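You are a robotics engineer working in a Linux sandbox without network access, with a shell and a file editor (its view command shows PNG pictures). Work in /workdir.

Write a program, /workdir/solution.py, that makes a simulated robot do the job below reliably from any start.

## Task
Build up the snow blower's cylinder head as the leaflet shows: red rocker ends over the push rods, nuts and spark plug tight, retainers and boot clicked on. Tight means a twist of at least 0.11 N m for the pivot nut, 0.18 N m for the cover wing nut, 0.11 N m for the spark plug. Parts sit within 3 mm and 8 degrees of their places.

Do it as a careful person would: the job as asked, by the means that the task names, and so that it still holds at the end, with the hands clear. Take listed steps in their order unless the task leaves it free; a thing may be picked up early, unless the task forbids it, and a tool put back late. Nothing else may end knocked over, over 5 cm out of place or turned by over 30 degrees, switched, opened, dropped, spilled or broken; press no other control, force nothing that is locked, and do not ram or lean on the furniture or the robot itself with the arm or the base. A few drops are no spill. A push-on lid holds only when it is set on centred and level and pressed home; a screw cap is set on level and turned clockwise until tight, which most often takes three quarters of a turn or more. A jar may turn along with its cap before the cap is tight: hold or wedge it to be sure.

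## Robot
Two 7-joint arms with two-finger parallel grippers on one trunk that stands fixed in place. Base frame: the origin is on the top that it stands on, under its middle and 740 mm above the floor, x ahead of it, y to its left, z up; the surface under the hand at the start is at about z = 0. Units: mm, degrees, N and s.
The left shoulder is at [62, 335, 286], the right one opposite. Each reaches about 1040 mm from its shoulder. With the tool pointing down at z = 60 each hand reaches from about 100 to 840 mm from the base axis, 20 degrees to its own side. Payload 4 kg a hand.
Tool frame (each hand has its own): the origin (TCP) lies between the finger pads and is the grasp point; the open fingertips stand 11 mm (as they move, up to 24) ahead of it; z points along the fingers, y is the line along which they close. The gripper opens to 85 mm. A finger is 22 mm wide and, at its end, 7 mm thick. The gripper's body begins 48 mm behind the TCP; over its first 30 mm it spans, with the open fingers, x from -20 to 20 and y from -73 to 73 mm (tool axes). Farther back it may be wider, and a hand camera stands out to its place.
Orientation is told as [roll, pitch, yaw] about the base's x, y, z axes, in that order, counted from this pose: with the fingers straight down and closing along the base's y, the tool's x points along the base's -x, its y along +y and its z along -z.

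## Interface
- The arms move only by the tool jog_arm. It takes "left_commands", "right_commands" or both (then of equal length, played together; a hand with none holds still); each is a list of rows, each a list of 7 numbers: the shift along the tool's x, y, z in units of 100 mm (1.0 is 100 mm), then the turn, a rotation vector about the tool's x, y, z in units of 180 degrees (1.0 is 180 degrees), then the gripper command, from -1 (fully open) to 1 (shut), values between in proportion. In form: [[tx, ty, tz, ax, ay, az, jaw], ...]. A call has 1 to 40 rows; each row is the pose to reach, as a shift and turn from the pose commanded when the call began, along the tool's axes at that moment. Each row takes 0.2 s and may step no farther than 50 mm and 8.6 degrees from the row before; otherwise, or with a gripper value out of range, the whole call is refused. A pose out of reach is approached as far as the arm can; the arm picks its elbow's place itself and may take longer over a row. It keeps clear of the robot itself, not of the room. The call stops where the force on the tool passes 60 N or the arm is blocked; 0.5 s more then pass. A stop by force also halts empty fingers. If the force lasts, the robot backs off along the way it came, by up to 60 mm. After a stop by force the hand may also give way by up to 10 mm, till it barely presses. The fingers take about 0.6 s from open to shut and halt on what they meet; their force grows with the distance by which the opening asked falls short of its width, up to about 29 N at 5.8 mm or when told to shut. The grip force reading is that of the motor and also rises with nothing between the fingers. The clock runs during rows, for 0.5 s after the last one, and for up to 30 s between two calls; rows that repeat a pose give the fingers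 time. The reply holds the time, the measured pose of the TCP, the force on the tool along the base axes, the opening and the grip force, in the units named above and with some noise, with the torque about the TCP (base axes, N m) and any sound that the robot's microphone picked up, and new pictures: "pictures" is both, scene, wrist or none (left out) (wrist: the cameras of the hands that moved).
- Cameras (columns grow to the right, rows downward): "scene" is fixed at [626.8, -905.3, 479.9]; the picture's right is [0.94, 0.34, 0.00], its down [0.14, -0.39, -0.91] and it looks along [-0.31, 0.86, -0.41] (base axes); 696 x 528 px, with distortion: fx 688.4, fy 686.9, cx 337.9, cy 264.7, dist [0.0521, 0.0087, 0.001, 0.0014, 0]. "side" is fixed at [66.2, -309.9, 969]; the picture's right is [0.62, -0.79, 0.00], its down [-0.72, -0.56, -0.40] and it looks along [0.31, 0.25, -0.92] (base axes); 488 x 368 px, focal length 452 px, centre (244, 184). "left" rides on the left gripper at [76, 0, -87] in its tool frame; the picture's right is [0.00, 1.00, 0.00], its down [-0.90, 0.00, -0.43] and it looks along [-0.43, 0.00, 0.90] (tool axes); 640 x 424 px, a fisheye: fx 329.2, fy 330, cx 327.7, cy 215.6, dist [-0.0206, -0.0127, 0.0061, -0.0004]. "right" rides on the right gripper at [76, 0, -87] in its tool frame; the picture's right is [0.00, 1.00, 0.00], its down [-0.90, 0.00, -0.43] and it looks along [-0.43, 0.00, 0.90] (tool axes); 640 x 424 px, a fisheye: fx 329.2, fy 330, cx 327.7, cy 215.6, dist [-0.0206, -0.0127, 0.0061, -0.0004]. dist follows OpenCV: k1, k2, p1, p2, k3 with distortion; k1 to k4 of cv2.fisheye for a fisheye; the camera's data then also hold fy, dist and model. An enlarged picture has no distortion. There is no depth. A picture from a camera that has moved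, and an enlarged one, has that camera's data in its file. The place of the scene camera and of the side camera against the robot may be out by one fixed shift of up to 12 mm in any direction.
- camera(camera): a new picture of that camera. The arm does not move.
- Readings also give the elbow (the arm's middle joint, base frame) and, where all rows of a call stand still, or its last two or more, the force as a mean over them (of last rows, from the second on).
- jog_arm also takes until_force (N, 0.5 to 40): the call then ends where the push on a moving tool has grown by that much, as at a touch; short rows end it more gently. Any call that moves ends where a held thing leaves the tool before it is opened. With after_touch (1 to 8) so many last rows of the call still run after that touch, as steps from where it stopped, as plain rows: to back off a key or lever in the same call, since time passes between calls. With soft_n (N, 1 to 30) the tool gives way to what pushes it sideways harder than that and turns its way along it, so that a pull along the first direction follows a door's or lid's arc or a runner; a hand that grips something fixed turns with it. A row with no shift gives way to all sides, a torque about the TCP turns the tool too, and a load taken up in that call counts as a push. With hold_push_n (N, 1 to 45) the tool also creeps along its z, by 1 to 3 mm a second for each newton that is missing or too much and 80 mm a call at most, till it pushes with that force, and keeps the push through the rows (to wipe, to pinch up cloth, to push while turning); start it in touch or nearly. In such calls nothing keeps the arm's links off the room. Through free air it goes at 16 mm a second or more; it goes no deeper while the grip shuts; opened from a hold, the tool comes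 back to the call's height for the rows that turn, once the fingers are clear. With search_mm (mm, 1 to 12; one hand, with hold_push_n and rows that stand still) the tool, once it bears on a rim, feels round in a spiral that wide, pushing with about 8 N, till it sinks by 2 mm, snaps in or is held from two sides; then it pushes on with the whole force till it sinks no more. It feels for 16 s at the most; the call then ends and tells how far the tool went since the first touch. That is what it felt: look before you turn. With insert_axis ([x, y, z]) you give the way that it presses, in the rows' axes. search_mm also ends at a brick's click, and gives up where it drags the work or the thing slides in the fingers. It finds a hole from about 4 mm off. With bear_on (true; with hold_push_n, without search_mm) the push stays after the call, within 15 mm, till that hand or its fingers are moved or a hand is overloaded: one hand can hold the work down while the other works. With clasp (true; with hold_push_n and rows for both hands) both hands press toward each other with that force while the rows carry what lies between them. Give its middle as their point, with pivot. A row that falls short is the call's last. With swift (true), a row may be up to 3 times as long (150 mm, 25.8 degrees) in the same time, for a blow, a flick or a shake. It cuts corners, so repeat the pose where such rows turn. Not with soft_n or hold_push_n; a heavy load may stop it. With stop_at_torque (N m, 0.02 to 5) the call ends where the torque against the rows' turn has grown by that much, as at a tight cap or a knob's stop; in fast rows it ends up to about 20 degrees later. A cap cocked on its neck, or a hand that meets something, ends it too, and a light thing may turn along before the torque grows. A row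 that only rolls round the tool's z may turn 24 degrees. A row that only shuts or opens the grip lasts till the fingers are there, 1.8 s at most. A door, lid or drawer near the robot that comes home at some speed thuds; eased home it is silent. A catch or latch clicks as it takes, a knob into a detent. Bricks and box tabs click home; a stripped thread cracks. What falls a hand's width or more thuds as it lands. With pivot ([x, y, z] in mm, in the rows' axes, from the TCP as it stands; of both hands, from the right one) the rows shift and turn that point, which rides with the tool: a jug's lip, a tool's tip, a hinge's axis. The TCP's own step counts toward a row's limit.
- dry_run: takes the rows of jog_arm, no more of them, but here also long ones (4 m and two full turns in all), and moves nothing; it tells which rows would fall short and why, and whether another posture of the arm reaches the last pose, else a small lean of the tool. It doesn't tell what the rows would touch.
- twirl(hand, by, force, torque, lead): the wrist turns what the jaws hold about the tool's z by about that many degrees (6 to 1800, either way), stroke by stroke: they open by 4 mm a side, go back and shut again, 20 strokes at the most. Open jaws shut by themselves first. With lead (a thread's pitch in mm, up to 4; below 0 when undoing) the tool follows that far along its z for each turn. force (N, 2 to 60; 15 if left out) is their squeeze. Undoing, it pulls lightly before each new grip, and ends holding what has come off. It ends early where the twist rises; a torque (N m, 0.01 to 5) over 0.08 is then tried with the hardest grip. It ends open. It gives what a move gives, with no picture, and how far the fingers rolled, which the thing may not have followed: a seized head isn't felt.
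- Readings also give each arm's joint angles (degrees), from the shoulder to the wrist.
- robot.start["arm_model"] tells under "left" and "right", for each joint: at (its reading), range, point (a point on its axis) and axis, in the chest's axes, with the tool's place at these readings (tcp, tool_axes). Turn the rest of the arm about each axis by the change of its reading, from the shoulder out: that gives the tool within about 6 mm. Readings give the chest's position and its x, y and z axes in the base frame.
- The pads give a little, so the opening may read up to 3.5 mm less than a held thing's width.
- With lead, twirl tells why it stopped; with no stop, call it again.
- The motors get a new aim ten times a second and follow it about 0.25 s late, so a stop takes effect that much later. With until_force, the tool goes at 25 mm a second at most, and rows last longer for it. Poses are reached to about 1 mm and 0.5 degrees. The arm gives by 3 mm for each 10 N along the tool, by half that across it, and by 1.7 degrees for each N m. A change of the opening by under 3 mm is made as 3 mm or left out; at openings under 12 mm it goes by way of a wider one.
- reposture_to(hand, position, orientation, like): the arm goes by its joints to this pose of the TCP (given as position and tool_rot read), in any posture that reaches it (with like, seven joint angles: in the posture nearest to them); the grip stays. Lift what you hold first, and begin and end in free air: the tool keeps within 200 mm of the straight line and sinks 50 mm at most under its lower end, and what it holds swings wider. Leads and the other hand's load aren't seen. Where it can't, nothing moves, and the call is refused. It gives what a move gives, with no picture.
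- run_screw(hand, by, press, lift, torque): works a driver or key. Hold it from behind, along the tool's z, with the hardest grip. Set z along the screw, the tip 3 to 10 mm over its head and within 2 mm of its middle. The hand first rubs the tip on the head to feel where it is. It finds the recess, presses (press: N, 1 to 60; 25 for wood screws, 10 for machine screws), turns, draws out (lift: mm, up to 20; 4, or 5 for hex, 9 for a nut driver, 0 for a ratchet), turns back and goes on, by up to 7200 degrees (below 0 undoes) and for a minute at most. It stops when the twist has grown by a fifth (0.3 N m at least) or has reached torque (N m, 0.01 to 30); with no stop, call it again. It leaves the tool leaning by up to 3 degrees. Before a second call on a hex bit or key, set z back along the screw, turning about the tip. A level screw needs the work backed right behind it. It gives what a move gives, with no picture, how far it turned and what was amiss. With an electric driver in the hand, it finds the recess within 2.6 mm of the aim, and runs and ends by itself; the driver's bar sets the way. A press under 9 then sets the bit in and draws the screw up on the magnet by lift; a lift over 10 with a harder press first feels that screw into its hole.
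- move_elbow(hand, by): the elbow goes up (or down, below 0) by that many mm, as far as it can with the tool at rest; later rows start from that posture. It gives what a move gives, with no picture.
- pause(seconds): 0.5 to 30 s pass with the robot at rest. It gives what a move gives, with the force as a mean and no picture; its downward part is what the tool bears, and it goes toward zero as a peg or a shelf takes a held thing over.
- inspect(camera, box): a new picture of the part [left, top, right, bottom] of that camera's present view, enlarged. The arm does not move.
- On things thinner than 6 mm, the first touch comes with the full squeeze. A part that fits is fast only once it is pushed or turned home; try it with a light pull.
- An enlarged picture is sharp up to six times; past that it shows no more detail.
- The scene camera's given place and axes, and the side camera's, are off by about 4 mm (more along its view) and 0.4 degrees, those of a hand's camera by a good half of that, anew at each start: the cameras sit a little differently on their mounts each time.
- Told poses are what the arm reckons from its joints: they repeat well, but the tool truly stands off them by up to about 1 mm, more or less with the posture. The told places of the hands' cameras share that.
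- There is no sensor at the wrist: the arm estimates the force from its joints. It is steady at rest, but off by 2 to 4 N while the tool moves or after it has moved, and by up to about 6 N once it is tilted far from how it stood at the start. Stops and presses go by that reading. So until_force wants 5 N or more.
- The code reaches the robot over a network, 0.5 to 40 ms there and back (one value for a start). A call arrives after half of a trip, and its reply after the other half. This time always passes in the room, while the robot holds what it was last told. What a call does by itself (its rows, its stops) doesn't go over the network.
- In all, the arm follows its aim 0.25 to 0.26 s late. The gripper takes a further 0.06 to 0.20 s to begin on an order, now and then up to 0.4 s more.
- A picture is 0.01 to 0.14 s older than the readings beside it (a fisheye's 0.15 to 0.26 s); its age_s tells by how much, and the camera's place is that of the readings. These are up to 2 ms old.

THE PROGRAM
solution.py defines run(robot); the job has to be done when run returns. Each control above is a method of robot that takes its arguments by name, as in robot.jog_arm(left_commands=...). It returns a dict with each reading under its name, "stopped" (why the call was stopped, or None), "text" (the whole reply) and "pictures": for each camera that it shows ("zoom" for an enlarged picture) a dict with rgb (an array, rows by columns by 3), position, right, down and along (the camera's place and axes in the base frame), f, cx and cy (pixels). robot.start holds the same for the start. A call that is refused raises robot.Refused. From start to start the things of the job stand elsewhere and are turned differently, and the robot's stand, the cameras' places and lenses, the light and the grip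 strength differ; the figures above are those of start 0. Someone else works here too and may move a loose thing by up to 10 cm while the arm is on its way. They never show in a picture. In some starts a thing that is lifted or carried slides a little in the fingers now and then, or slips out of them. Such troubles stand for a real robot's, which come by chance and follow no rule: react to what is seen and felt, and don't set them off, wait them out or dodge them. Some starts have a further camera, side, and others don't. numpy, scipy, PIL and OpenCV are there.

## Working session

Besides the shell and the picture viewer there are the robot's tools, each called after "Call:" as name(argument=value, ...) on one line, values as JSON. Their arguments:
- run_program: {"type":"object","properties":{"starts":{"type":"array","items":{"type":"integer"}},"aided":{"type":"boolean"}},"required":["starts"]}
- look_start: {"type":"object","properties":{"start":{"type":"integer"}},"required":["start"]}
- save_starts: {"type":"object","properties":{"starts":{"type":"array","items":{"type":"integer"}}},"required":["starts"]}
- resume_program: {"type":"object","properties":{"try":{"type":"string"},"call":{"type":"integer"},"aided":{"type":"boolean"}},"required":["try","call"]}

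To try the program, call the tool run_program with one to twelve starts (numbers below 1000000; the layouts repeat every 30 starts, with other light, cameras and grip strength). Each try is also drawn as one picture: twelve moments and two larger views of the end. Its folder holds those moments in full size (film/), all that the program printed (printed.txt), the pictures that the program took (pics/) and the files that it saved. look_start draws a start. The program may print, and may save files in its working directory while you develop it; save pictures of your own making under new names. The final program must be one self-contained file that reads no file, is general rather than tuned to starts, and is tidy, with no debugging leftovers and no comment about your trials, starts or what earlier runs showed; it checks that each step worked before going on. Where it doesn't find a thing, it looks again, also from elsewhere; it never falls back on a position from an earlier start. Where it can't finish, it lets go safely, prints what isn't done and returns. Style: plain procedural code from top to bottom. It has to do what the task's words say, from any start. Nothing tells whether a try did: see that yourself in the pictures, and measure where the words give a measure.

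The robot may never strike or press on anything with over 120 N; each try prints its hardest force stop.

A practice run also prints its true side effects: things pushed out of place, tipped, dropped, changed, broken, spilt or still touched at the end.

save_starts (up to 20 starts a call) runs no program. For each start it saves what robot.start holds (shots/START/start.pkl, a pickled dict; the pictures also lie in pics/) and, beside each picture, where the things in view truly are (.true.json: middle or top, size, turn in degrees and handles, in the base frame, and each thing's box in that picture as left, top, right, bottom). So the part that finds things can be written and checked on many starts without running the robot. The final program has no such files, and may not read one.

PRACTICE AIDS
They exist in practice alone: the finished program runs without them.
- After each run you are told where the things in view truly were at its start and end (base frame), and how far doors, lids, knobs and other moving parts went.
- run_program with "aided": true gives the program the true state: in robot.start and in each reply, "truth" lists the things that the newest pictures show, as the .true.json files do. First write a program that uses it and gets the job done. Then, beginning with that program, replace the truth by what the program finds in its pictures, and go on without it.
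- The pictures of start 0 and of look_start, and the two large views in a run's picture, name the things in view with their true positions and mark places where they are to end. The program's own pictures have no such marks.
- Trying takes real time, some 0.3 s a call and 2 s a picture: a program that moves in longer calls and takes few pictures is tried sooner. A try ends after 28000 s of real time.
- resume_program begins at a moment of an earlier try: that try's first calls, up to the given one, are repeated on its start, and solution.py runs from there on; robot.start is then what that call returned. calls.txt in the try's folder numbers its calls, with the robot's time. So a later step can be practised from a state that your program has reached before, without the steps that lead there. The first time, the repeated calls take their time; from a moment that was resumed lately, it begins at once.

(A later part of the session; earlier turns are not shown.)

```bash
cd /workdir && ls src dev tmp runs | head -120 && wc -l src/*.py && cat dev/mk.sh dev/full.py dev/rec.py
```

```text
dev:
cal.pkl
close0.pkl
close1.pkl
collect.py
data.py
dims.py
e1.py
e2.py
e3.py
fit0.py
full.py
lib0.py
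m_head.py
m_head2.py
mk.sh
mock.py
off.py
rec.py
t.py
t_close.py
t_col.py
t_look.py
t_plan.py
t_zone.py
truth.pkl
truthdata.py
util.py
worlds
x1.py
x2.py
x3.py
x4.py
x5.py
x6.py
x7.py

runs:
003_start0
004_start0
005_start21
005_start26
005_start5
005_start6
006_start0
007_start17
007_start21
008_start0
008_start1
008_start10
008_start14
008_start17
008_start20
008_start22
008_start23
008_start4
008_start5
008_start6
008_start8
009_start16
009_start18
009_start9
010_start16
010_start9
011_start16
012_start16
012_start18
013_start16
014_start16
015_start16
016_start16
016_start25
016_start7
017_start7
018_start7
019_start0
019_start1
019_start13
019_start16
019_start17
019_start18
019_start21
019_start25
019_start28
019_start5
019_start8
019_start9

src:
10_geometry.py
20_models.py
30_arms.py
40_cameras.py
50_fitting.py
55_finding.py
57_survey.py
60_planning.py
70_handling.py
75_assembly.py
79_run.py

tmp:
a0.txt
a1.txt
lg.sh
log.txt
m.png
m0.png
m1.png
m2.png
mont.py
sc0.png
sc10.png
sc20.png
sub.py
truth.py
   177 src/10_geometry.py
   112 src/20_models.py
   311 src/30_arms.py
   113 src/40_cameras.py
   115 src/50_fitting.py
   232 src/55_finding.py
   230 src/57_survey.py
   225 src/60_planning.py
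   149 src/70_handling.py
   396 src/75_assembly.py
    21 src/79_run.py
  2081 total
#!/bin/bash
# mk.sh exp.py [checkpoint.pkl]
cd /workdir
cat src/[1-7]*.py dev/rec.py $1 > solution.py
if [ -n "$2" ]; then python3 - "$2" >> solution.py <<'P'
import sys,base64,zlib,pickle
b=open(sys.argv[1],'rb').read(); print('CP=%r'%base64.b64encode(zlib.compress(b))); print('call',pickle.loads(b)[2],file=sys.stderr)
P
fi
python3 -m py_compile solution.py
_do_step=do_step
def do_step(kind,place):
    i=STEPS.index((kind,place)); DBG['tag']='%d %s'%(i,kind); state['step']=i; checkpoint(i); log('=====STEP',i,kind,'t',state['reading']['clock'],'real',round(time.time()-DBG['t0']))
    return _do_step(kind,place)
_run=run
def run(robot):
    import traceback
    try:
        if 'CP' in globals():
            restore(robot)
            for kind,place in STEPS[state['step']:globals().get('UPTO',14)]:
                t=do_step(kind,place)
                if t: print('FAILED',t); break
            leave()
        else: _run(robot)
    except Exception: traceback.print_exc(); log(traceback.format_exc())
    print('real',round(time.time()-DBG['t0']),'cpu',round(time.process_time()),'views',DBG['n'],'troubles',sum('TROUBLE' in l for l in open('log.txt')))


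# ---- development only
import pickle, time
DBG={'n':0,'t0':time.time(),'tag':''}
_make_view=make_view
def make_view(picture,hand,tool,gap):
    v=_make_view(picture,hand,tool,gap); DBG['n']+=1; v['id']=DBG['n']
    name='v%03d'%DBG['n']; cv2.imwrite(name+'.png',picture['rgb'][:,:,::-1])
    pickle.dump(dict(pic={k:x for k,x in picture.items() if k!='rgb'},hand=hand,tool=tool,gap=gap,tag=DBG['tag'],grip=state.get('grip'),held=dict(state['held']),gain=state.get('gain'),mount=dict(state['mount']),clock=state['reading'].get('clock'),
        things={k:{a:b for a,b in t.items() if a!='views'} for k,t in things.items()},bench=state.get('bench'),truth=state['reading'].get('truth')),open(name+'.pkl','wb'))
    return v
LOG=open('log.txt','w',buffering=1)
def log(*a,fit=None):
    print(*a,file=LOG)
    if fit:
        kind,T,views,covers=fit
        for v in views:
            im=v['rgb'][:,:,::-1].copy(); sh=SHAPES[kind]
            for p in pixels(v,apply(T,sh['points'][outline(sh,T,v,covers)])): cv2.circle(im,tuple(np.round(p*8).astype(int).tolist()),9,(0,255,0),-1,cv2.LINE_AA,3)
            cv2.imwrite('o%03d.jpg'%v['id'],im)
            d=pickle.load(open('v%03d.pkl'%v['id'],'rb')); d['fit']=(kind,T); pickle.dump(d,open('v%03d.pkl'%v['id'],'wb'))
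np.set_printoptions(precision=2,suppress=True,linewidth=220)
_control=control
def control(name,**kw):
    DBG['calls']=DBG.get('calls',0)+1
    try: r=_control(name,**kw)
    except Exception as e:
        log('#%d'%DBG['calls'],name,'REFUSED',e); raise
    h=kw.get('hand') or kw.get('camera') or ('left' if 'left_commands' in kw else 'right' if 'right_commands' in kw else state['hand'])
    ex=[l for l in r['text'].split('\n') if not l.startswith(('clock','left_','right_','chest ','stops so far','hardest press')) and 'times; it has' not in l and 'joints allow a turn' not in l]
    opt={k:(len(v) if k.endswith('commands') else v) for k,v in kw.items() if k not in('hand','camera','box')}
    if name=='inspect': log('#%d'%DBG['calls'],'inspect -> v%03d'%(DBG['n']+1),DBG['tag'])
    elif h+'_position' in r: log('#%d'%DBG['calls'],name,h,opt,'t',r['clock'],'p',r[h+'_position'],'r',r[h+'_tool_rot'],'F',r[h+'_contact_force'],'T',r[h+'_torque'],'g',r[h+'_finger_gap'],r[h+'_grasp_force'],'q',[round(x) for x in r[h+'_joint angles']],[e.replace('the force on the tool changed by as much as was asked; the commanded pose now lies on the row\'s line, as far along as the tool got','TOUCH') for e in ex] or '')
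    else: log('#%d'%DBG['calls'],name,ex)
    return r
import base64, zlib
def checkpoint(tag):
    S={k:v for k,v in state.items() if k not in('robot','reading','lens')}
    S['lens']={h:{**{k:x for k,x in state['lens'][h].items() if k!='rgb'},'shape':state['lens'][h]['rgb'].shape} for h in HANDS}
    Th={k:{a:b for a,b in t.items() if a!='views'} for k,t in things.items()}
    pickle.dump((S,Th,DBG['calls'],DBG['n']),open('cp_%s.pkl'%tag,'wb')); log('CHECKPOINT',tag,DBG['calls'])
def restore(robot):
    S,Th,DBG['calls'],DBG['n']=pickle.loads(zlib.decompress(base64.b64decode(CP)))
    for h in HANDS: S['lens'][h]['rgb']=np.zeros(S['lens'][h].pop('shape'),np.uint8)
    state.clear(); state.update(S); things.clear(); things.update(Th); state.update(robot=robot,reading=robot.start)
```

```bash
cd /workdir && cat src/10_geometry.py src/20_models.py
```

```text
import cv2
import numpy as np
from scipy.spatial import ConvexHull, cKDTree
from scipy.spatial.transform import Rotation

# --------------------------------------------------------------------------------------
# Geometry. Units are mm and degrees; a pose is a 4x4 matrix.
# --------------------------------------------------------------------------------------

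X, Y, Z = np.eye(3)


def unit(v):
    v = np.asarray(v, float)
    return v / (np.linalg.norm(v, axis=-1, keepdims=True) + 1e-12)


def norm(v):
    return float(np.linalg.norm(v))


def angle(a, b):
    return float(np.degrees(np.arccos(np.clip(unit(a) @ unit(b), -1, 1))))


def wrap(degrees):
    return (degrees + 180) % 360 - 180


def turn(rotvec):
    return cv2.Rodrigues(np.radians(np.asarray(rotvec, float)))[0]


def rotvec_of(R):
    return np.degrees(Rotation.from_matrix(R[:3, :3]).as_rotvec())


def turn_between(a, b):
    axis = np.cross(a, b)
    if norm(axis) < 1e-9:
        axis = np.cross(a, X if abs(a[0]) < 0.9 else Y)
    return turn(unit(axis) * angle(a, b))


def pose(R=None, p=(0, 0, 0)):
    T = np.eye(4)
    if R is not None:
        T[:3, :3] = R[:3, :3]
    T[:3, 3] = p
    return T


def upright(x, y, z, yaw):
    return pose(turn(Z * yaw), (x, y, z))


def yaw_of(T):
    return float(np.degrees(np.arctan2(T[1, 0], T[0, 0])))


def inv(T):
    return pose(T[:3, :3].T, -T[:3, :3].T @ T[:3, 3])


def apply(T, points):
    return np.asarray(points, float) @ T[:3, :3].T + T[:3, 3]


def shifted(T, by):
    return pose(T, T[:3, 3] + by)


def nudged(T, step):
    """The pose after a shift step[:3] and a turn step[3:] about its own origin."""
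    return pose(turn(step[3:]) @ T[:3, :3], T[:3, 3] + step[:3])


def step_between(A, B):
    return np.r_[B[:3, 3] - A[:3, 3], rotvec_of(B[:3, :3] @ A[:3, :3].T)]


# --------------------------------------------------------------------------------------
# Shapes are unions of convex solids, with sample points on their edges and faces.
# --------------------------------------------------------------------------------------


def solid(points, colour, traced=True):
    """The convex hull of the points. Only a traced solid's edges are sought in pictures."""
    points = np.asarray(points, float)
    hull = ConvexHull(points)
    normals = hull.equations[:, :3]
    face, corner = np.nonzero((hull.neighbors > np.arange(len(normals))[:, None])
                              & ((normals[:, None] * normals[hull.neighbors]).sum(axis=2) < 0.99999))
    edges = np.stack([points[hull.simplices[face, corner - 1]], points[hull.simplices[face, corner - 2]],
                      normals[face], normals[hull.neighbors[face, corner]]], axis=1)
    return {"corners": points[hull.vertices], "middle": points.mean(axis=0), "faces": points[hull.simplices], "edges": edges,
            "planes": np.unique(hull.equations.round(6), axis=0), "colour": colour, "traced": traced}


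def block(xs, ys, zs, colour, traced=True):
    return solid([(x, y, z) for x in xs for y in ys for z in zs], colour, traced)


def lathe(profile, colour, at=(0, 0), sides=36, phase=0, traced=True):
    """A convex solid of revolution about z; the profile lists (radius, height)."""
    a = np.radians(phase + np.arange(sides) * 360 / sides)
    return solid([(at[0] + r * np.cos(t), at[1] + r * np.sin(t), z) for r, z in profile for t in a], colour, traced)


def post(radius, z0, z1, colour, at=(0, 0), **more):
    return lathe([(radius, z0), (radius, z1)], colour, at, **more)


def inside(body, points, depth):
    within = ((points > body["corners"].min(axis=0)) & (points < body["corners"].max(axis=0))).all(axis=1)
    within[within] = (points[within] @ body["planes"][:, :3].T + body["planes"][:, 3]).max(axis=1) < -depth
    return within


def face_points(body, spacing):
    """Points spread over the faces, in strips along each triangle's longest side."""
    found = []
    for corners in body["faces"]:
        sides = np.linalg.norm(corners - corners[[1, 2, 0]], axis=1)
        a, b, c = np.roll(corners, -sides.argmax(), axis=0)
        u = np.linspace(0, 1, int(sides.max() / spacing * 1.3) + 2)[:, None, None]
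        v = np.linspace(0, 1, int(sides.min() / spacing * 1.3) + 2)[None, :, None]
        tip, near, far = (a, b, c) if sides.argmin() == (sides.argmax() + 1) % 3 else (b, a, c)
        found.append((tip + u * (near - tip + v * (far - near))).reshape(-1, 3))
    points = np.concatenate(found)
    return points[np.unique(np.round(points / spacing) @ [1, 1e3, 1e6], return_index=True)[1]]


def shape(solids, holes=(), trace_step=1.5, cloud_step=2.5):
    """Holes are (x, y, z, radius, side): round mouths that open along side * z."""
    rows = [np.zeros((0, 14))]
    for body in solids:
        if body["traced"]:
            length = np.linalg.norm(body["edges"][:, 1] - body["edges"][:, 0], axis=1)
            count = np.maximum(1, np.round(length / trace_step)).astype(int)
            a, b, n1, n2 = np.repeat(body["edges"], count, axis=0).transpose(1, 0, 2)
            share = np.concatenate([(np.arange(n) + 0.5) / n for n in count])[:, None]
            rows.append(np.c_[a + share * (b - a), unit(b - a), n1, n2, np.repeat(np.minimum(1, length / trace_step), count),
                              np.zeros(len(a))])
    for x, y, z, radius, side in holes:
        for t in np.linspace(0, 2 * np.pi, 24, endpoint=False):
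            c, s = np.cos(t), np.sin(t)
            rows.append([[x + radius * c, y + radius * s, z, -s, c, 0, 0, 0, side, 0, 0, side, 1, 1]])
    rows = np.concatenate(rows)
    cloud = np.concatenate([face_points(body, cloud_step) for body in solids])
    for body in solids:
        rows = rows[~inside(body, rows[:, :3], 0.05)]
        cloud = cloud[~inside(body, cloud, 0.05)]
    corners = np.concatenate([body["corners"] for body in solids])
    return {"solids": solids, "holes": holes, "points": rows[:, :3], "along": rows[:, 3:6], "n1": rows[:, 6:9],
            "n2": rows[:, 9:12], "weight": rows[:, 12],
            "sharp": ((rows[:, 6:9] * rows[:, 9:12]).sum(1) < 0.8) | (rows[:, 13] > 0),
            "cloud": np.concatenate([cloud, corners]), "corners": corners,
            "radius": np.linalg.norm(corners, axis=1).max()}


def hidden_by(solids, points, eye):
    """Which of the points the solids hide from the eye (all in the solids' frame)."""
    hidden = np.zeros(len(points), bool)
    sight = unit(points - eye)
    for body in solids:
        middle = body["middle"]
        reach = np.linalg.norm(body["corners"] - middle, axis=1).max()
        near = np.flatnonzero(~hidden & (norm(middle - eye) ** 2 - (sight @ (middle - eye)) ** 2 < reach ** 2))
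        if len(near):
            normals, offsets = body["planes"][:, :3], body["planes"][:, 3] + 0.08
            a, b = points[near] @ normals.T + offsets, normals @ eye + offsets
            t = a / np.where(np.abs(a - b) < 1e-9, 1e-9, a - b)
            enter = np.where(a > 0, np.where(b < 0, t, 2), 0).max(axis=1)
            leave = np.where((a <= 0) & (b > 0), t, 1).min(axis=1)
            hidden[near] = enter < leave
    return hidden


# --------------------------------------------------------------------------------------
# The things of the job. A part's origin is its middle, and its z points up once it is fitted.
# --------------------------------------------------------------------------------------

DECK = 52.0
VALVES_X = (0.0, -48.0)
VALVE_Y, ROD_Y = -30.0, 30.0
CENTRE_STUD = (-24.0, 0.0)
PLUG_HOLE = (66.0, 0.0)
STEM_TOP, SEAT, STUD_TOP, CENTRE_STUD_TOP, BOSS_TOP = 86.0, 86.9, 109.1, 144.4, 56.0


def head_shape():
    solids = [block((-100, 100), (-75, 75), (0, 18.3), "pine"),
              block((-84, 84), (-57, 57), (18.3, DECK), "deck"),
              block((-83.8, 83.8), (-60.7, 60.7), (46.5, 48.4), "deck"),
              block((-83, 83), (-60, 60), (22, 47), "deck", False),
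              post(11.5, DECK, BOSS_TOP, "deck", PLUG_HOLE),
              lathe([(3, DECK), (3, CENTRE_STUD_TOP - 1.2), (1.8, CENTRE_STUD_TOP)], "steel", CENTRE_STUD, 24)]
    holes = [(*PLUG_HOLE, BOSS_TOP, 7.2, 1)]
    for side in (-1, 1):
        solids += [post(7.4, DECK, 57.2, "dark", (70, 42 * side), sides=6, phase=30),
                   block((-70.5, 22.5), (46.6 * side, 48.5 * side), (DECK, 57.3), "deck"),
                   block((-24 + 44.6 * side, -24 + 46.5 * side), (-46.6, 46.6), (DECK, 57.3), "deck")]
    for x in VALVES_X:
        solids += [lathe([(6.7, DECK), (6.7, 59.6), (3.1, 62.2)], "brass", (x, VALVE_Y), 24),
                   lathe([(2.95, DECK), (2.95, STEM_TOP - 1), (2, STEM_TOP)], "steel", (x, VALVE_Y), 24),
                   lathe([(2.95, SEAT), (2.95, STUD_TOP - 1), (2, STUD_TOP)], "dark", (x, 0), 24),
                   block((x - 10.5, x + 10.5), (-6.65, 6.65), (DECK, SEAT), "deck"),
                   block((x - 10.5, x - 8.7), (-6.65, 6.65), (SEAT, 92.1), "deck"),
                   block((x + 8.7, x + 10.5), (-6.65, 6.65), (SEAT, 92.1), "deck")]
        holes.append((x, ROD_Y, DECK, 3.5, 1))
    return shape(solids, holes, 2.5, 3)


def bore(radius, z0, z1):
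    return [(0, 0, z0, radius, -1), (0, 0, z1, radius, 1)]


def drum(radius, half, chamfer, colour):
    return lathe([(radius - chamfer, -half), (radius, chamfer - half), (radius, half - chamfer), (radius - chamfer, half)], colour)


def make_shapes():
    wing = ((6, -7.9), (6, -1.1), (13.9, 9.1), (18.7, 8.2), (18.7, 0.7), (13, -5.9))
    wings = [solid([(side * x, y, z) for x, z in wing for y in (-2, 2)], "steel") for side in (-1, 1)]
    nose = solid([(x, y, z) for x in (-5, 5)
                  for y, z in ((-11.9, -6.5), (-11.9, 4.4), (-29.1, 0.4), (-36, -2.5), (-36, -6.5))], "dark")
    tail = solid([(side * (6 - cut), y, z) for side in (-1, 1) for cut, z in ((1.5, -6.5), (0, -5), (0, 0), (1.5, 1.55))
                  for y in (11.9, 36 - cut)], "dark")
    ribs = [block((-38, 38), (y - 1.2, y + 1.2), (26.3, 27.6), "orange") for y in (-42, -34, -26, 26, 34, 42)]
    return {
        "head": head_shape(),
        "spring": shape([post(10.05, -10.5, 10.5, "dark")], bore(7.35, -10.5, 10.5)),
        "retainer": shape([drum(10.95, 3.9, 0.55, "gold")], bore(4.85, -3.9, 3.9)),
        "rod": shape([lathe([(1.5, -33.2), (3, -31.7), (3, 31.7), (1.5, 33.2)], "steel", sides=24)]),
        "rocker": shape([block((-6.85, 6.85), (-11.9, 11.9), (-6.5, 4.45), "dark"), tail, nose,
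                         post(4.65, 1.55, 6, "red", (0, 30), sides=6, phase=30)], bore(3.7, -6.5, 4.45)),
        "nut": shape([post(8.25, -6.3, 6.3, "steel")], [(0, 0, -6.3, 4.3, -1), (0, 0, 6.3, 3.4, 1)]),
        "plug": shape([lathe([(5.3, -29.8), (6.75, -28.35), (6.75, -16.8)], "dark"),
                       post(11.5, -16.8, -5.9, "steel", sides=6, phase=30), lathe([(6, -5.9), (6, 20.7), (4.5, 22.2)], "white"),
                       lathe([(3, 22.2), (3, 29.2), (2.4, 29.8)], "steel", sides=24)]),
        "cover": shape([block((-50.9, 50.9), (-52.9, 52.9), (-39.3, 26.3), "orange"), post(14.8, 26.3, 39.3, "orange"), *ribs],
                       [(0, 0, 39.3, 3.75, 1)], 3, 4),
        "wing nut": shape([post(8, -9.1, 1.1, "steel"), *wings], bore(3.4, -9.1, 1.1)),
        "boot": shape([lathe([(10, -20), (10, 16.9), (7, 20)], "dark")], [(0, 0, -20, 6.85, -1)]),
        "small board": shape([block((-99.7, 99.7), (-84.7, 84.7), (0, 11.7), "board"),
                              *[post(10.5, 11.7, 31.6, "pine", (x, 60)) for x in (-80, 80)],
                              *[post(5.6, 11.7, 19.8, "pine", (x, -62.4)) for x in (-27, 27)]], (), 3, 3),
        "large board": shape([block((-109.7, 109.7), (-84.7, 84.7), (0, 11.7), "board"),
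                              post(14.2, 11.7, 23, "pine", (-68.5, 60)), post(4.5, 11.7, 20.7, "pine", (-68.5, 0))], (), 3, 3),
        "leaflet": shape([solid([(x, y + t, z) for x in (-210, 210) for y, z in ((0, 0), (140, 264)) for t in (0, 4)],
                                "paper")], (), 8, 10),
        "trunk": shape([post(52, 0, 45, "robot", traced=False), post(48, 45, 64, "robot", traced=False),
                        post(34, 64, 86, "robot", traced=False), block((-115, 70), (-28, 28), (84, 105), "robot", False),
                        solid([(x + 18 * np.cos(t), 18 * np.sin(t), z) for x, z in ((0, 105), (-110, 750))
                               for t in np.arange(12) * np.pi / 6], "robot", False)], (), 3, 5),
        "arm base": shape([post(58, 0, 345, "robot", sides=16, traced=False)], (), 3, 8),
    }


SHAPES = make_shapes()


def fingertip(gap):
    """How far the fingertips stand ahead of the TCP at this opening."""
    return float(np.sqrt(57.5 ** 2 - (gap / 2 - 5.7) ** 2) - 33)


def finger_solids(narrow, wide):
    """The room that the fingers take up between two openings."""
    solids = []
    inner, outer, tip, back = narrow / 2, wide / 2, fingertip(narrow), fingertip(wide)
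    for side in (-1, 1):
        for section in ([(11, inner, tip), (11, outer + 7.5, tip), (11, inner, back - 42), (11, outer + 7.5, back - 42)],
                        [(8, outer + 6, tip - 3), (8, outer + 13, tip - 3), (13.5, outer + 6, back - 40),
                         (13.5, outer + 27, back - 40)],
                        [(19.5, inner, tip - 41.5), (19.5, outer + 14, tip - 41.5), (19.5, outer + 33, tip - 46),
                         (19.5, max(63, outer + 33), -58), (19.5, 70, -98), (19.5, 5, -98)]):
            solids.append(solid([(s * x, side * y, z) for x, y, z in section for s in (-1, 1)], "robot", False))
    return solids


PALM = [block((-20, 20), (-36, 36), (-80, -52), "robot", False),
        lathe([(30, -78), (39, -95), (39, -140)], "robot", sides=12, traced=False),
        solid([(x, y, z) for x, z in ((35, -122), (60, -98), (88, -88), (101, -116), (40, -142)) for y in (-16, 16)],
              "robot", False),
        block((-68, -35), (-16, 16), (-136, -87), "robot", False),
        block((0, 76), (-49, 49), (-182, -140), "robot", False),
        post(49, -360, -140, "robot", sides=12, traced=False)]
```

```bash
cd /workdir && cat src/30_arms.py src/40_cameras.py
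```

```text
# --------------------------------------------------------------------------------------
# What is known during a run
# --------------------------------------------------------------------------------------

HANDS = ("left", "right")
OPEN = 85.3
DOWN = np.diag([-1.0, 1.0, -1.0])    # the tool's axes with the fingers straight down
state = {}      # the robot, its latest reading, each hand's commanded opening, the bench's axes
things = {}     # name -> {"kind", "pose"} for everything that has been located


class Trouble(Exception):
    """A step did not work as planned."""


def control(name, **arguments):
    reply = getattr(state["robot"], name)(**arguments)
    if "right_position" in reply:
        state["reading"] = reply
    state["sounds"] += [line for line in reply["text"].split("\n") if line.startswith("heard")]
    return reply


def tool_pose(hand):
    reading = state["reading"]
    R = Rotation.from_euler("xyz", reading[hand + "_tool_rot"], degrees=True).as_matrix()
    return pose(R @ DOWN, reading[hand + "_position"])


def finger_gap(hand):
    return state["reading"][hand + "_finger_gap"]


def tool_force(hand):
    return np.array(state["reading"][hand + "_contact_force"], float)


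def other(hand):
    return HANDS[hand == "left"]


# --------------------------------------------------------------------------------------
# Reach and clearance
# --------------------------------------------------------------------------------------

UPPER_ARM, FOREARM, WRIST = 421.0, 314.5, 309.5
BACK_WALL = 265     # the bench's post and back wall stand this far behind the row of parts boards


def shoulder(hand):
    return np.array([60.0, 330.0 if hand == "left" else -330.0, 286.0])


def arm_line(hand, position, axis):
    """Elbow and wrist for a TCP position and tool axis, with the elbow as high as it goes."""
    wrist = position - WRIST * axis
    span = np.clip(norm(wrist - shoulder(hand)), 120, UPPER_ARM + FOREARM - 1)
    out = unit(wrist - shoulder(hand))
    along = (span ** 2 + UPPER_ARM ** 2 - FOREARM ** 2) / (2 * span)
    return shoulder(hand) + along * out + np.sqrt(UPPER_ARM ** 2 - along ** 2) * unit(Z - out * out[2]), wrist


def forearm(hand, position, axis):
    """The forearm's direction, taken to lean outward a little even where it hangs straight down."""
    elbow, wrist = arm_line(hand, position, axis)
    along, outward = unit(wrist - elbow), unit((wrist - shoulder(hand)) * [1, 1, 0])
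    return unit(along + outward * max(0, 0.5 - along @ outward))


def rolled(hand, position, axis, roll):
    """The tool pose at which the last joint stands at about this angle."""
    y = unit(np.cross(axis, forearm(hand, position, axis)))
    R = np.column_stack([np.cross(y, axis), y, axis])
    return pose(R @ turn(-Z * roll), position)


def roll_of(hand, T):
    R = rolled(hand, T[:3, 3], T[:3, 2], 0)[:3, :3].T @ T[:3, :3]
    return -yaw_of(R)


def reach_margin(hand, T):
    """Roughly how many degrees the arm stays inside its limits at this tool pose."""
    out = T[:3, 3] - WRIST * T[:3, 2] - shoulder(hand)
    bend = angle(forearm(hand, T[:3, 3], T[:3, 2]), T[:3, 2])
    return min((norm(out) - 240) / 3, (725 - norm(out)) / 2, (norm(out[:2]) - 90) / 3, 114 - bend, bend - 15,
               165 - abs(roll_of(hand, T)))


def hull_of(solids):
    return {"planes": np.concatenate([body["planes"] for body in solids]).astype(np.float32),
            "starts": np.cumsum([0] + [len(body["planes"]) for body in solids[:-1]]),
            "corners": np.concatenate([body["corners"] for body in solids])}


PALM_HULL = hull_of(PALM)
FINGER_HULLS = {}


def finger_hull(narrow, wide):
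    key = (round(narrow), round(wide))
    if key not in FINGER_HULLS:
        FINGER_HULLS[key] = hull_of(finger_solids(*key))
    return FINGER_HULLS[key]


def hull_distance(hull, points):
    """A lower bound of the distance from the points to the hull, in its own frame (30 at most)."""
    near = points[((points > hull["corners"].min(axis=0) - 30) & (points < hull["corners"].max(axis=0) + 30)).all(axis=1)]
    if not len(near):
        return 30.0
    heights = hull["planes"][:, :3] @ near.T.astype(np.float32) + hull["planes"][:, 3:]
    return min(30.0, min(float(part.max(axis=0).min()) for part in np.split(heights, hull["starts"][1:])))


def obstacles(but=(), around=None, radius=420):
    cloud = np.concatenate([apply(thing["pose"], SHAPES[thing["kind"]]["cloud"])
                            for name, thing in things.items() if name not in but])
    return cloud if around is None else cloud[np.linalg.norm(cloud - around, axis=1) < radius]


def finger_clearance(T, narrow, wide, cloud):
    hull = finger_hull(narrow, wide)
    return min(apply(T, hull["corners"])[:, 2].min(), hull_distance(hull, apply(inv(T), cloud)))


def palm_clearance(T, cloud):
    return min(apply(T, PALM_HULL["corners"])[:, 2].min(), hull_distance(PALM_HULL, apply(inv(T), cloud)))


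def arm_points(hand, T):
    elbow, wrist = arm_line(hand, T[:3, 3], T[:3, 2])
    return np.concatenate([np.linspace(shoulder(hand), elbow, 5)[2:], np.linspace(elbow, wrist, 6),
                           np.linspace(wrist, T[:3, 3] - 50 * T[:3, 2], 5)])


def wall_clearance(hand, T):
    if "bench" not in state:
        return 100.0
    to_bench = inv(state["bench"])
    corners = np.concatenate([PALM_HULL["corners"], finger_hull(OPEN, OPEN)["corners"]])
    return BACK_WALL - max(apply(to_bench, arm_points(hand, T))[:, 1].max() + 60, apply(to_bench @ T, corners)[:, 1].max())


def arm_clearance(hand, T):
    """How far the arm's links stay from the back wall, the trunk's pole and the other arm."""
    pole = np.linspace((0, 0, 105), (-110, 0, 750), 14)
    links = arm_points(hand, T)[:-2, None]
    return min(wall_clearance(hand, T), np.linalg.norm(links - pole, axis=2).min() - 72,
               np.linalg.norm(links - state["idle"][other(hand)], axis=2).min() - 120)


def note_idle(hand):
    """Notes where this arm stands while the other one works."""
    state["idle"][hand] = np.concatenate([np.linspace(shoulder(hand), state["reading"][hand + "_elbow"], 8),
                                          arm_points(hand, tool_pose(hand))[3:]])


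def pose_is_free(hand, T, cloud, gap=OPEN, margin=12):
    return (reach_margin(hand, T) > 0 and arm_clearance(hand, T) > 0 and palm_clearance(T, cloud) > margin
            and finger_clearance(T, gap, gap, cloud) > margin)


# --------------------------------------------------------------------------------------
# Moving
# --------------------------------------------------------------------------------------

CRUISE = 185    # the height at which a hand and its load clear everything on the bench


def rows_for(hand, path):
    to_tool = inv(tool_pose(hand))
    jaw = float(np.clip(1 - 2 * state["opening"][hand] / OPEN, -1, 1))
    return [[*map(float, np.r_[(to_tool @ T)[:3, 3] / 100, rotvec_of(to_tool @ T) / 180]), jaw] for T in path]


def follow(hand, path, **options):
    """Runs through the poses, one a row. Tells whether the hand got to the end."""
    size = 25 if len(path) > 36 else 36
    for first in range(0, len(path), size):
        part = path[first:first + size]
        part = straight(tool_pose(hand), part[0], 48)[:-1] + part
        reply = control("jog_arm", **{hand + "_commands": rows_for(hand, part)}, **options)
        short = norm(tool_pose(hand)[:3, 3] - part[-1][:3, 3]) > 10 or "out of reach" in reply["text"]
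        if reply["stopped"] or short:
            return False
    return True


def straight(A, B, stride=45.0):
    step = step_between(A, B)
    n = int(max(1, np.ceil(norm(step[:3]) / stride), np.ceil(norm(step[3:]) / 8.2)))
    return [nudged(A, step * (i + 1) / n) for i in range(n)]


def glide(hand, T, stride=45.0, rest=0, **options):
    return follow(hand, straight(tool_pose(hand), T, stride) + [T] * rest, **options)


def set_opening(hand, gap):
    state["opening"][hand] = gap
    follow(hand, [tool_pose(hand)])


def sweep(hand, A, B, via=()):
    """Poses from A to B through the points via, with the wrist rolling the way that its joint allows."""
    roll_a, roll_b = roll_of(hand, A), roll_of(hand, B)
    if abs(roll_a) > 120:
        last_joint = state["reading"][hand + "_joint angles"][6] * (1 if hand == "right" else -1)
        roll_a = last_joint + wrap(roll_a - last_joint)
    knots = np.array([A[:3, 3], *via, B[:3, 3]])
    marks = np.r_[0, np.cumsum(np.linalg.norm(np.diff(knots, axis=0), axis=1) + 1e-3)]
    n = int(max(1, marks[-1] / 43, abs(roll_b - roll_a) / 12))
    while True:
        path = [rolled(hand, np.array([np.interp(t * marks[-1], marks, knots[:, i]) for i in range(3)]),
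                       unit((1 - t) * A[:3, 2] + t * B[:3, 2]), (1 - t) * roll_a + t * roll_b)
                for t in np.linspace(0, 1, n + 1)]
        steps = np.array([step_between(a, b) for a, b in zip(path, path[1:])])
        excess = max(np.linalg.norm(steps[:, :3], axis=1).max() / 45, np.linalg.norm(steps[:, 3:], axis=1).max() / 7.8)
        if excess <= 1 or n > 150:
            return path[1:] if excess <= 1 else None
        n = max(n + 1, int(n * min(excess, 1.5)))


def route(hand, goal, load=0):
    """A free way to the goal, over the things on the bench. The load hangs that far below the TCP."""
    start = tool_pose(hand)
    cloud = obstacles(but=[state["held"][hand]])[::3]
    gap = max(state["opening"][hand], finger_gap(hand))
    middle = (start[:3, 3] + goal[:3, 3]) / 2
    outward = unit((middle - shoulder(hand)) * [1, 1, 0])
    best, best_margin = None, -np.inf
    for height in (0, CRUISE + load, CRUISE + load + 60):
        A, B = [T if T[2, 3] >= height else shifted(T, Z * (height - T[2, 3])) for T in (start, goal)]
        for bulge in (0, 80, 160):
            across = sweep(hand, A, B, [(A[:3, 3] + B[:3, 3]) / 2 + outward * bulge] if bulge else ())
            if across is None:
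                continue
            ends = min(10, reach_margin(hand, start), reach_margin(hand, goal))
            walls = min(5, arm_clearance(hand, start), arm_clearance(hand, goal))
            margin = min(min(reach_margin(hand, T) - ends + 8, arm_clearance(hand, T) - walls + 3,
                             min(palm_clearance(T, cloud), finger_clearance(T, gap, gap, cloud),
                                 finger_clearance(shifted(T, -Z * load), gap, gap, cloud)) - 15) for T in across)
            if margin > best_margin:
                best_margin = margin
                best = (straight(start, A) if A is not start else []) + across + (straight(B, goal) if B is not goal else [])
            if margin >= 0:
                return best
    if best_margin < -12:
        raise Trouble("no free way for the %s hand" % hand)
    return best


def raise_elbow(hand):
    T = tool_pose(hand)
    lack = arm_line(hand, T[:3, 3], T[:3, 2])[0][2] - state["reading"][hand + "_elbow"][2]
    if lack > 15:
        control("move_elbow", hand=hand, by=float(lack))


def travel(hand, goal, load=0, opening=None):
    """Takes the hand to the goal by a free way. The fingers narrow to the opening as it sets out, or widen at the goal."""
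    raise_elbow(hand)
    path = route(hand, goal, load) + [goal] * 2
    if opening is not None:
        state["opening"][hand] = min(opening, state["opening"][hand])
    if not follow(hand, path):
        raise Trouble("the %s hand was stopped on its way" % hand)
    if opening is not None and opening > state["opening"][hand]:
        set_opening(hand, opening)


def ready_pose(hand):
    """A pose high over the bench, close to the arm's own base and clear of the wall."""
    cloud = obstacles()[::5]
    poses = [rolled(hand, shoulder(hand) + 330 * turn(Z * yaw) @ X + 40 * Z, -Z, 0) for yaw in range(-25, -85, -8)]
    return max(poses, key=lambda T: min(wall_clearance(hand, T), finger_clearance(T, OPEN, OPEN, cloud), 25))


def park(hand):
    """Raises the arm out of the other one's way."""
    if not state["parked"][hand]:
        ready = ready_pose(hand)
        travel(hand, ready)
        away = state["bench"][:3, 0] if hand == "right" else unit((ready[:3, 3] - shoulder(hand)) * [1, 1, 0])
        follow(hand, sweep(hand, tool_pose(hand), rolled(hand, shoulder(hand) + 500 * away + 610 * Z, away, 0)))
        state["parked"][hand] = True
        note_idle(hand)


def activate(hand):
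    park(other(hand))
    if state["parked"][hand]:
        follow(hand, sweep(hand, tool_pose(hand), ready_pose(hand)))
        state["parked"][hand] = False
    state["hand"] = hand


def begin(robot):
    state.clear()
    things.clear()
    state.update(robot=robot, reading=robot.start, opening={hand: OPEN for hand in HANDS},
                 held={hand: None for hand in HANDS}, parked={hand: False for hand in HANDS},
                 lens=robot.start["pictures"], mount={hand: np.zeros(6) for hand in HANDS}, hand="right", idle={},
                 sounds=[], lost={})
    things["trunk"] = {"kind": "trunk", "pose": np.eye(4)}
    for hand in HANDS:
        note_idle(hand)
        things[hand + " base"] = {"kind": "arm base", "pose": pose(None, shoulder(hand) * [1, 1, 0])}


# --------------------------------------------------------------------------------------
# Pictures. A view is an enlarged, undistorted picture of a hand camera with that camera's pose.
# --------------------------------------------------------------------------------------

CAMERA = pose(np.column_stack([Y, unit([-0.9026, 0, -0.4305]), unit([-0.4305, 0, 0.9026])]), (76, 0, -87))
PROBES = np.array([(0, 0, 0), (9, 0, 0), (-9, 0, 0), (0, 9, 0), (0, -9, 0)])


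def mount(hand):
    """The camera's pose on the hand, with the correction found by calibration."""
    return CAMERA @ nudged(np.eye(4), state["mount"][hand])


def fisheye_pixels(hand, rays):
    lens = state["lens"][hand]
    off_axis = np.hypot(rays[:, 0], rays[:, 1]) + 1e-9
    theta = np.arctan2(off_axis, rays[:, 2])
    bent = theta * np.polyval([*lens["dist"][::-1], 1], theta ** 2)
    return rays[:, :2] * (bent / off_axis)[:, None] * (lens["f"], lens["fy"]) + (lens["cx"], lens["cy"])


def snap(hand, target, radius):
    """A view of the ball of this radius round the target."""
    middle = apply(inv(tool_pose(hand) @ mount(hand)), target)
    u, v = fisheye_pixels(hand, middle[None])[0]
    half = max(36, state["lens"][hand]["f"] * np.arctan(radius / norm(middle)))
    height, width = state["lens"][hand]["rgb"].shape[:2]
    u, v = np.clip(u, 0, width), np.clip(v, 0, height)
    box = [int(max(0, u - half)), int(max(0, v - half)), int(min(width, u + half)), int(min(height, v + half))]
    picture = control("inspect", camera=hand, box=box)["pictures"]["zoom"]
    return make_view(picture, hand, tool_pose(hand), finger_gap(hand))


def make_view(picture, hand, tool, gap):
    return aligned({"hand": hand, "tool": tool, "gap": gap, "f": picture["f"], "rgb": picture["rgb"],
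                    "centre": np.array([picture["cx"], picture["cy"]]),
                    "smooth": cv2.GaussianBlur(picture["rgb"].astype(np.float32), (0, 0), 0.8)})


def aligned(view, slack=np.zeros(6)):
    """The view with its camera's pose as the latest calibration has it."""
    return {**view, "pose": view["tool"] @ mount(view["hand"]) @ nudged(np.eye(4), slack)}


def pixels(view, points):
    local = apply(inv(view["pose"]), points)
    return local[..., :2] / np.maximum(local[..., 2:], 1) * view["f"] + view["centre"]


def eye_of(view):
    return view["pose"][:3, 3]


def sight_is_clear(eye, target, but=()):
    for name, thing in things.items():
        if name not in but and thing["kind"] in ("head", "cover", "trunk", "leaflet", "arm base"):
            to_thing = inv(thing["pose"])
            if hidden_by(SHAPES[thing["kind"]]["solids"], apply(to_thing, target + PROBES), apply(to_thing, eye)).any():
                return False
    return True


def viewpoints(hand, target, distance, leans, but):
    """Free tool poses from which the camera sees the target a little above its picture's middle."""
    cloud = obstacles(but=[state["held"][hand]], around=target, radius=distance + 300)[::3]
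    sight = CAMERA[:3, :3] @ unit([0, -0.14, 1])
    found = []
    for lean in leans:
        for yaw in range(0, 360, 20):
            R = turn(Z * yaw) @ turn(Y * lean) @ DOWN
            eye = target - distance * R @ sight
            T = pose(R, eye - R @ CAMERA[:3, 3])
            if reach_margin(hand, T) > 4 and pose_is_free(hand, T, cloud, margin=18) and sight_is_clear(eye, target, but):
                found.append(T)
    return found


def effort(hand, T):
    """About how many seconds the hand needs to get there."""
    now = tool_pose(hand)
    return max(norm(T[:3, 3] - now[:3, 3]) / 220, abs(roll_of(hand, T) - roll_of(hand, now)) / 42)


def sight_from(T, target):
    return target - apply(T, CAMERA[:3, 3])


def pick_viewpoints(hand, target, candidates, count, apart, seen_from=()):
    """Viewpoints that are near at hand and whose lines of sight lie about this many degrees apart."""
    chosen, sights = [], [target - eye for eye in seen_from]
    while candidates and len(chosen) < count:
        best = min(candidates, key=lambda T: effort(hand, T)
                   + 0.5 * sum(max(0, apart - angle(sight_from(T, target), s)) for s in sights))
        candidates = [T for T in candidates if T is not best]
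        chosen.append(best)
        sights.append(sight_from(best, target))
    return chosen


def look_at(hand, target, radius, distance, count=2, but=(), seen_from=()):
    """Views of the ball round the target from up to this many sides."""
    candidates = viewpoints(hand, target, distance, (-12, 0, 14, 28) if distance < 350 else (0, 14, 28, 40), but)
    chosen = pick_viewpoints(hand, target, candidates, count, 38 if distance < 350 else 25, seen_from)
    chosen.sort(key=lambda T: roll_of(hand, T))
    if chosen and effort(hand, chosen[-1]) < effort(hand, chosen[0]):
        chosen.reverse()
    views = []
    for T in chosen:
        travel(hand, T, opening=OPEN)
        views.append(snap(hand, target, radius))
    return views
```

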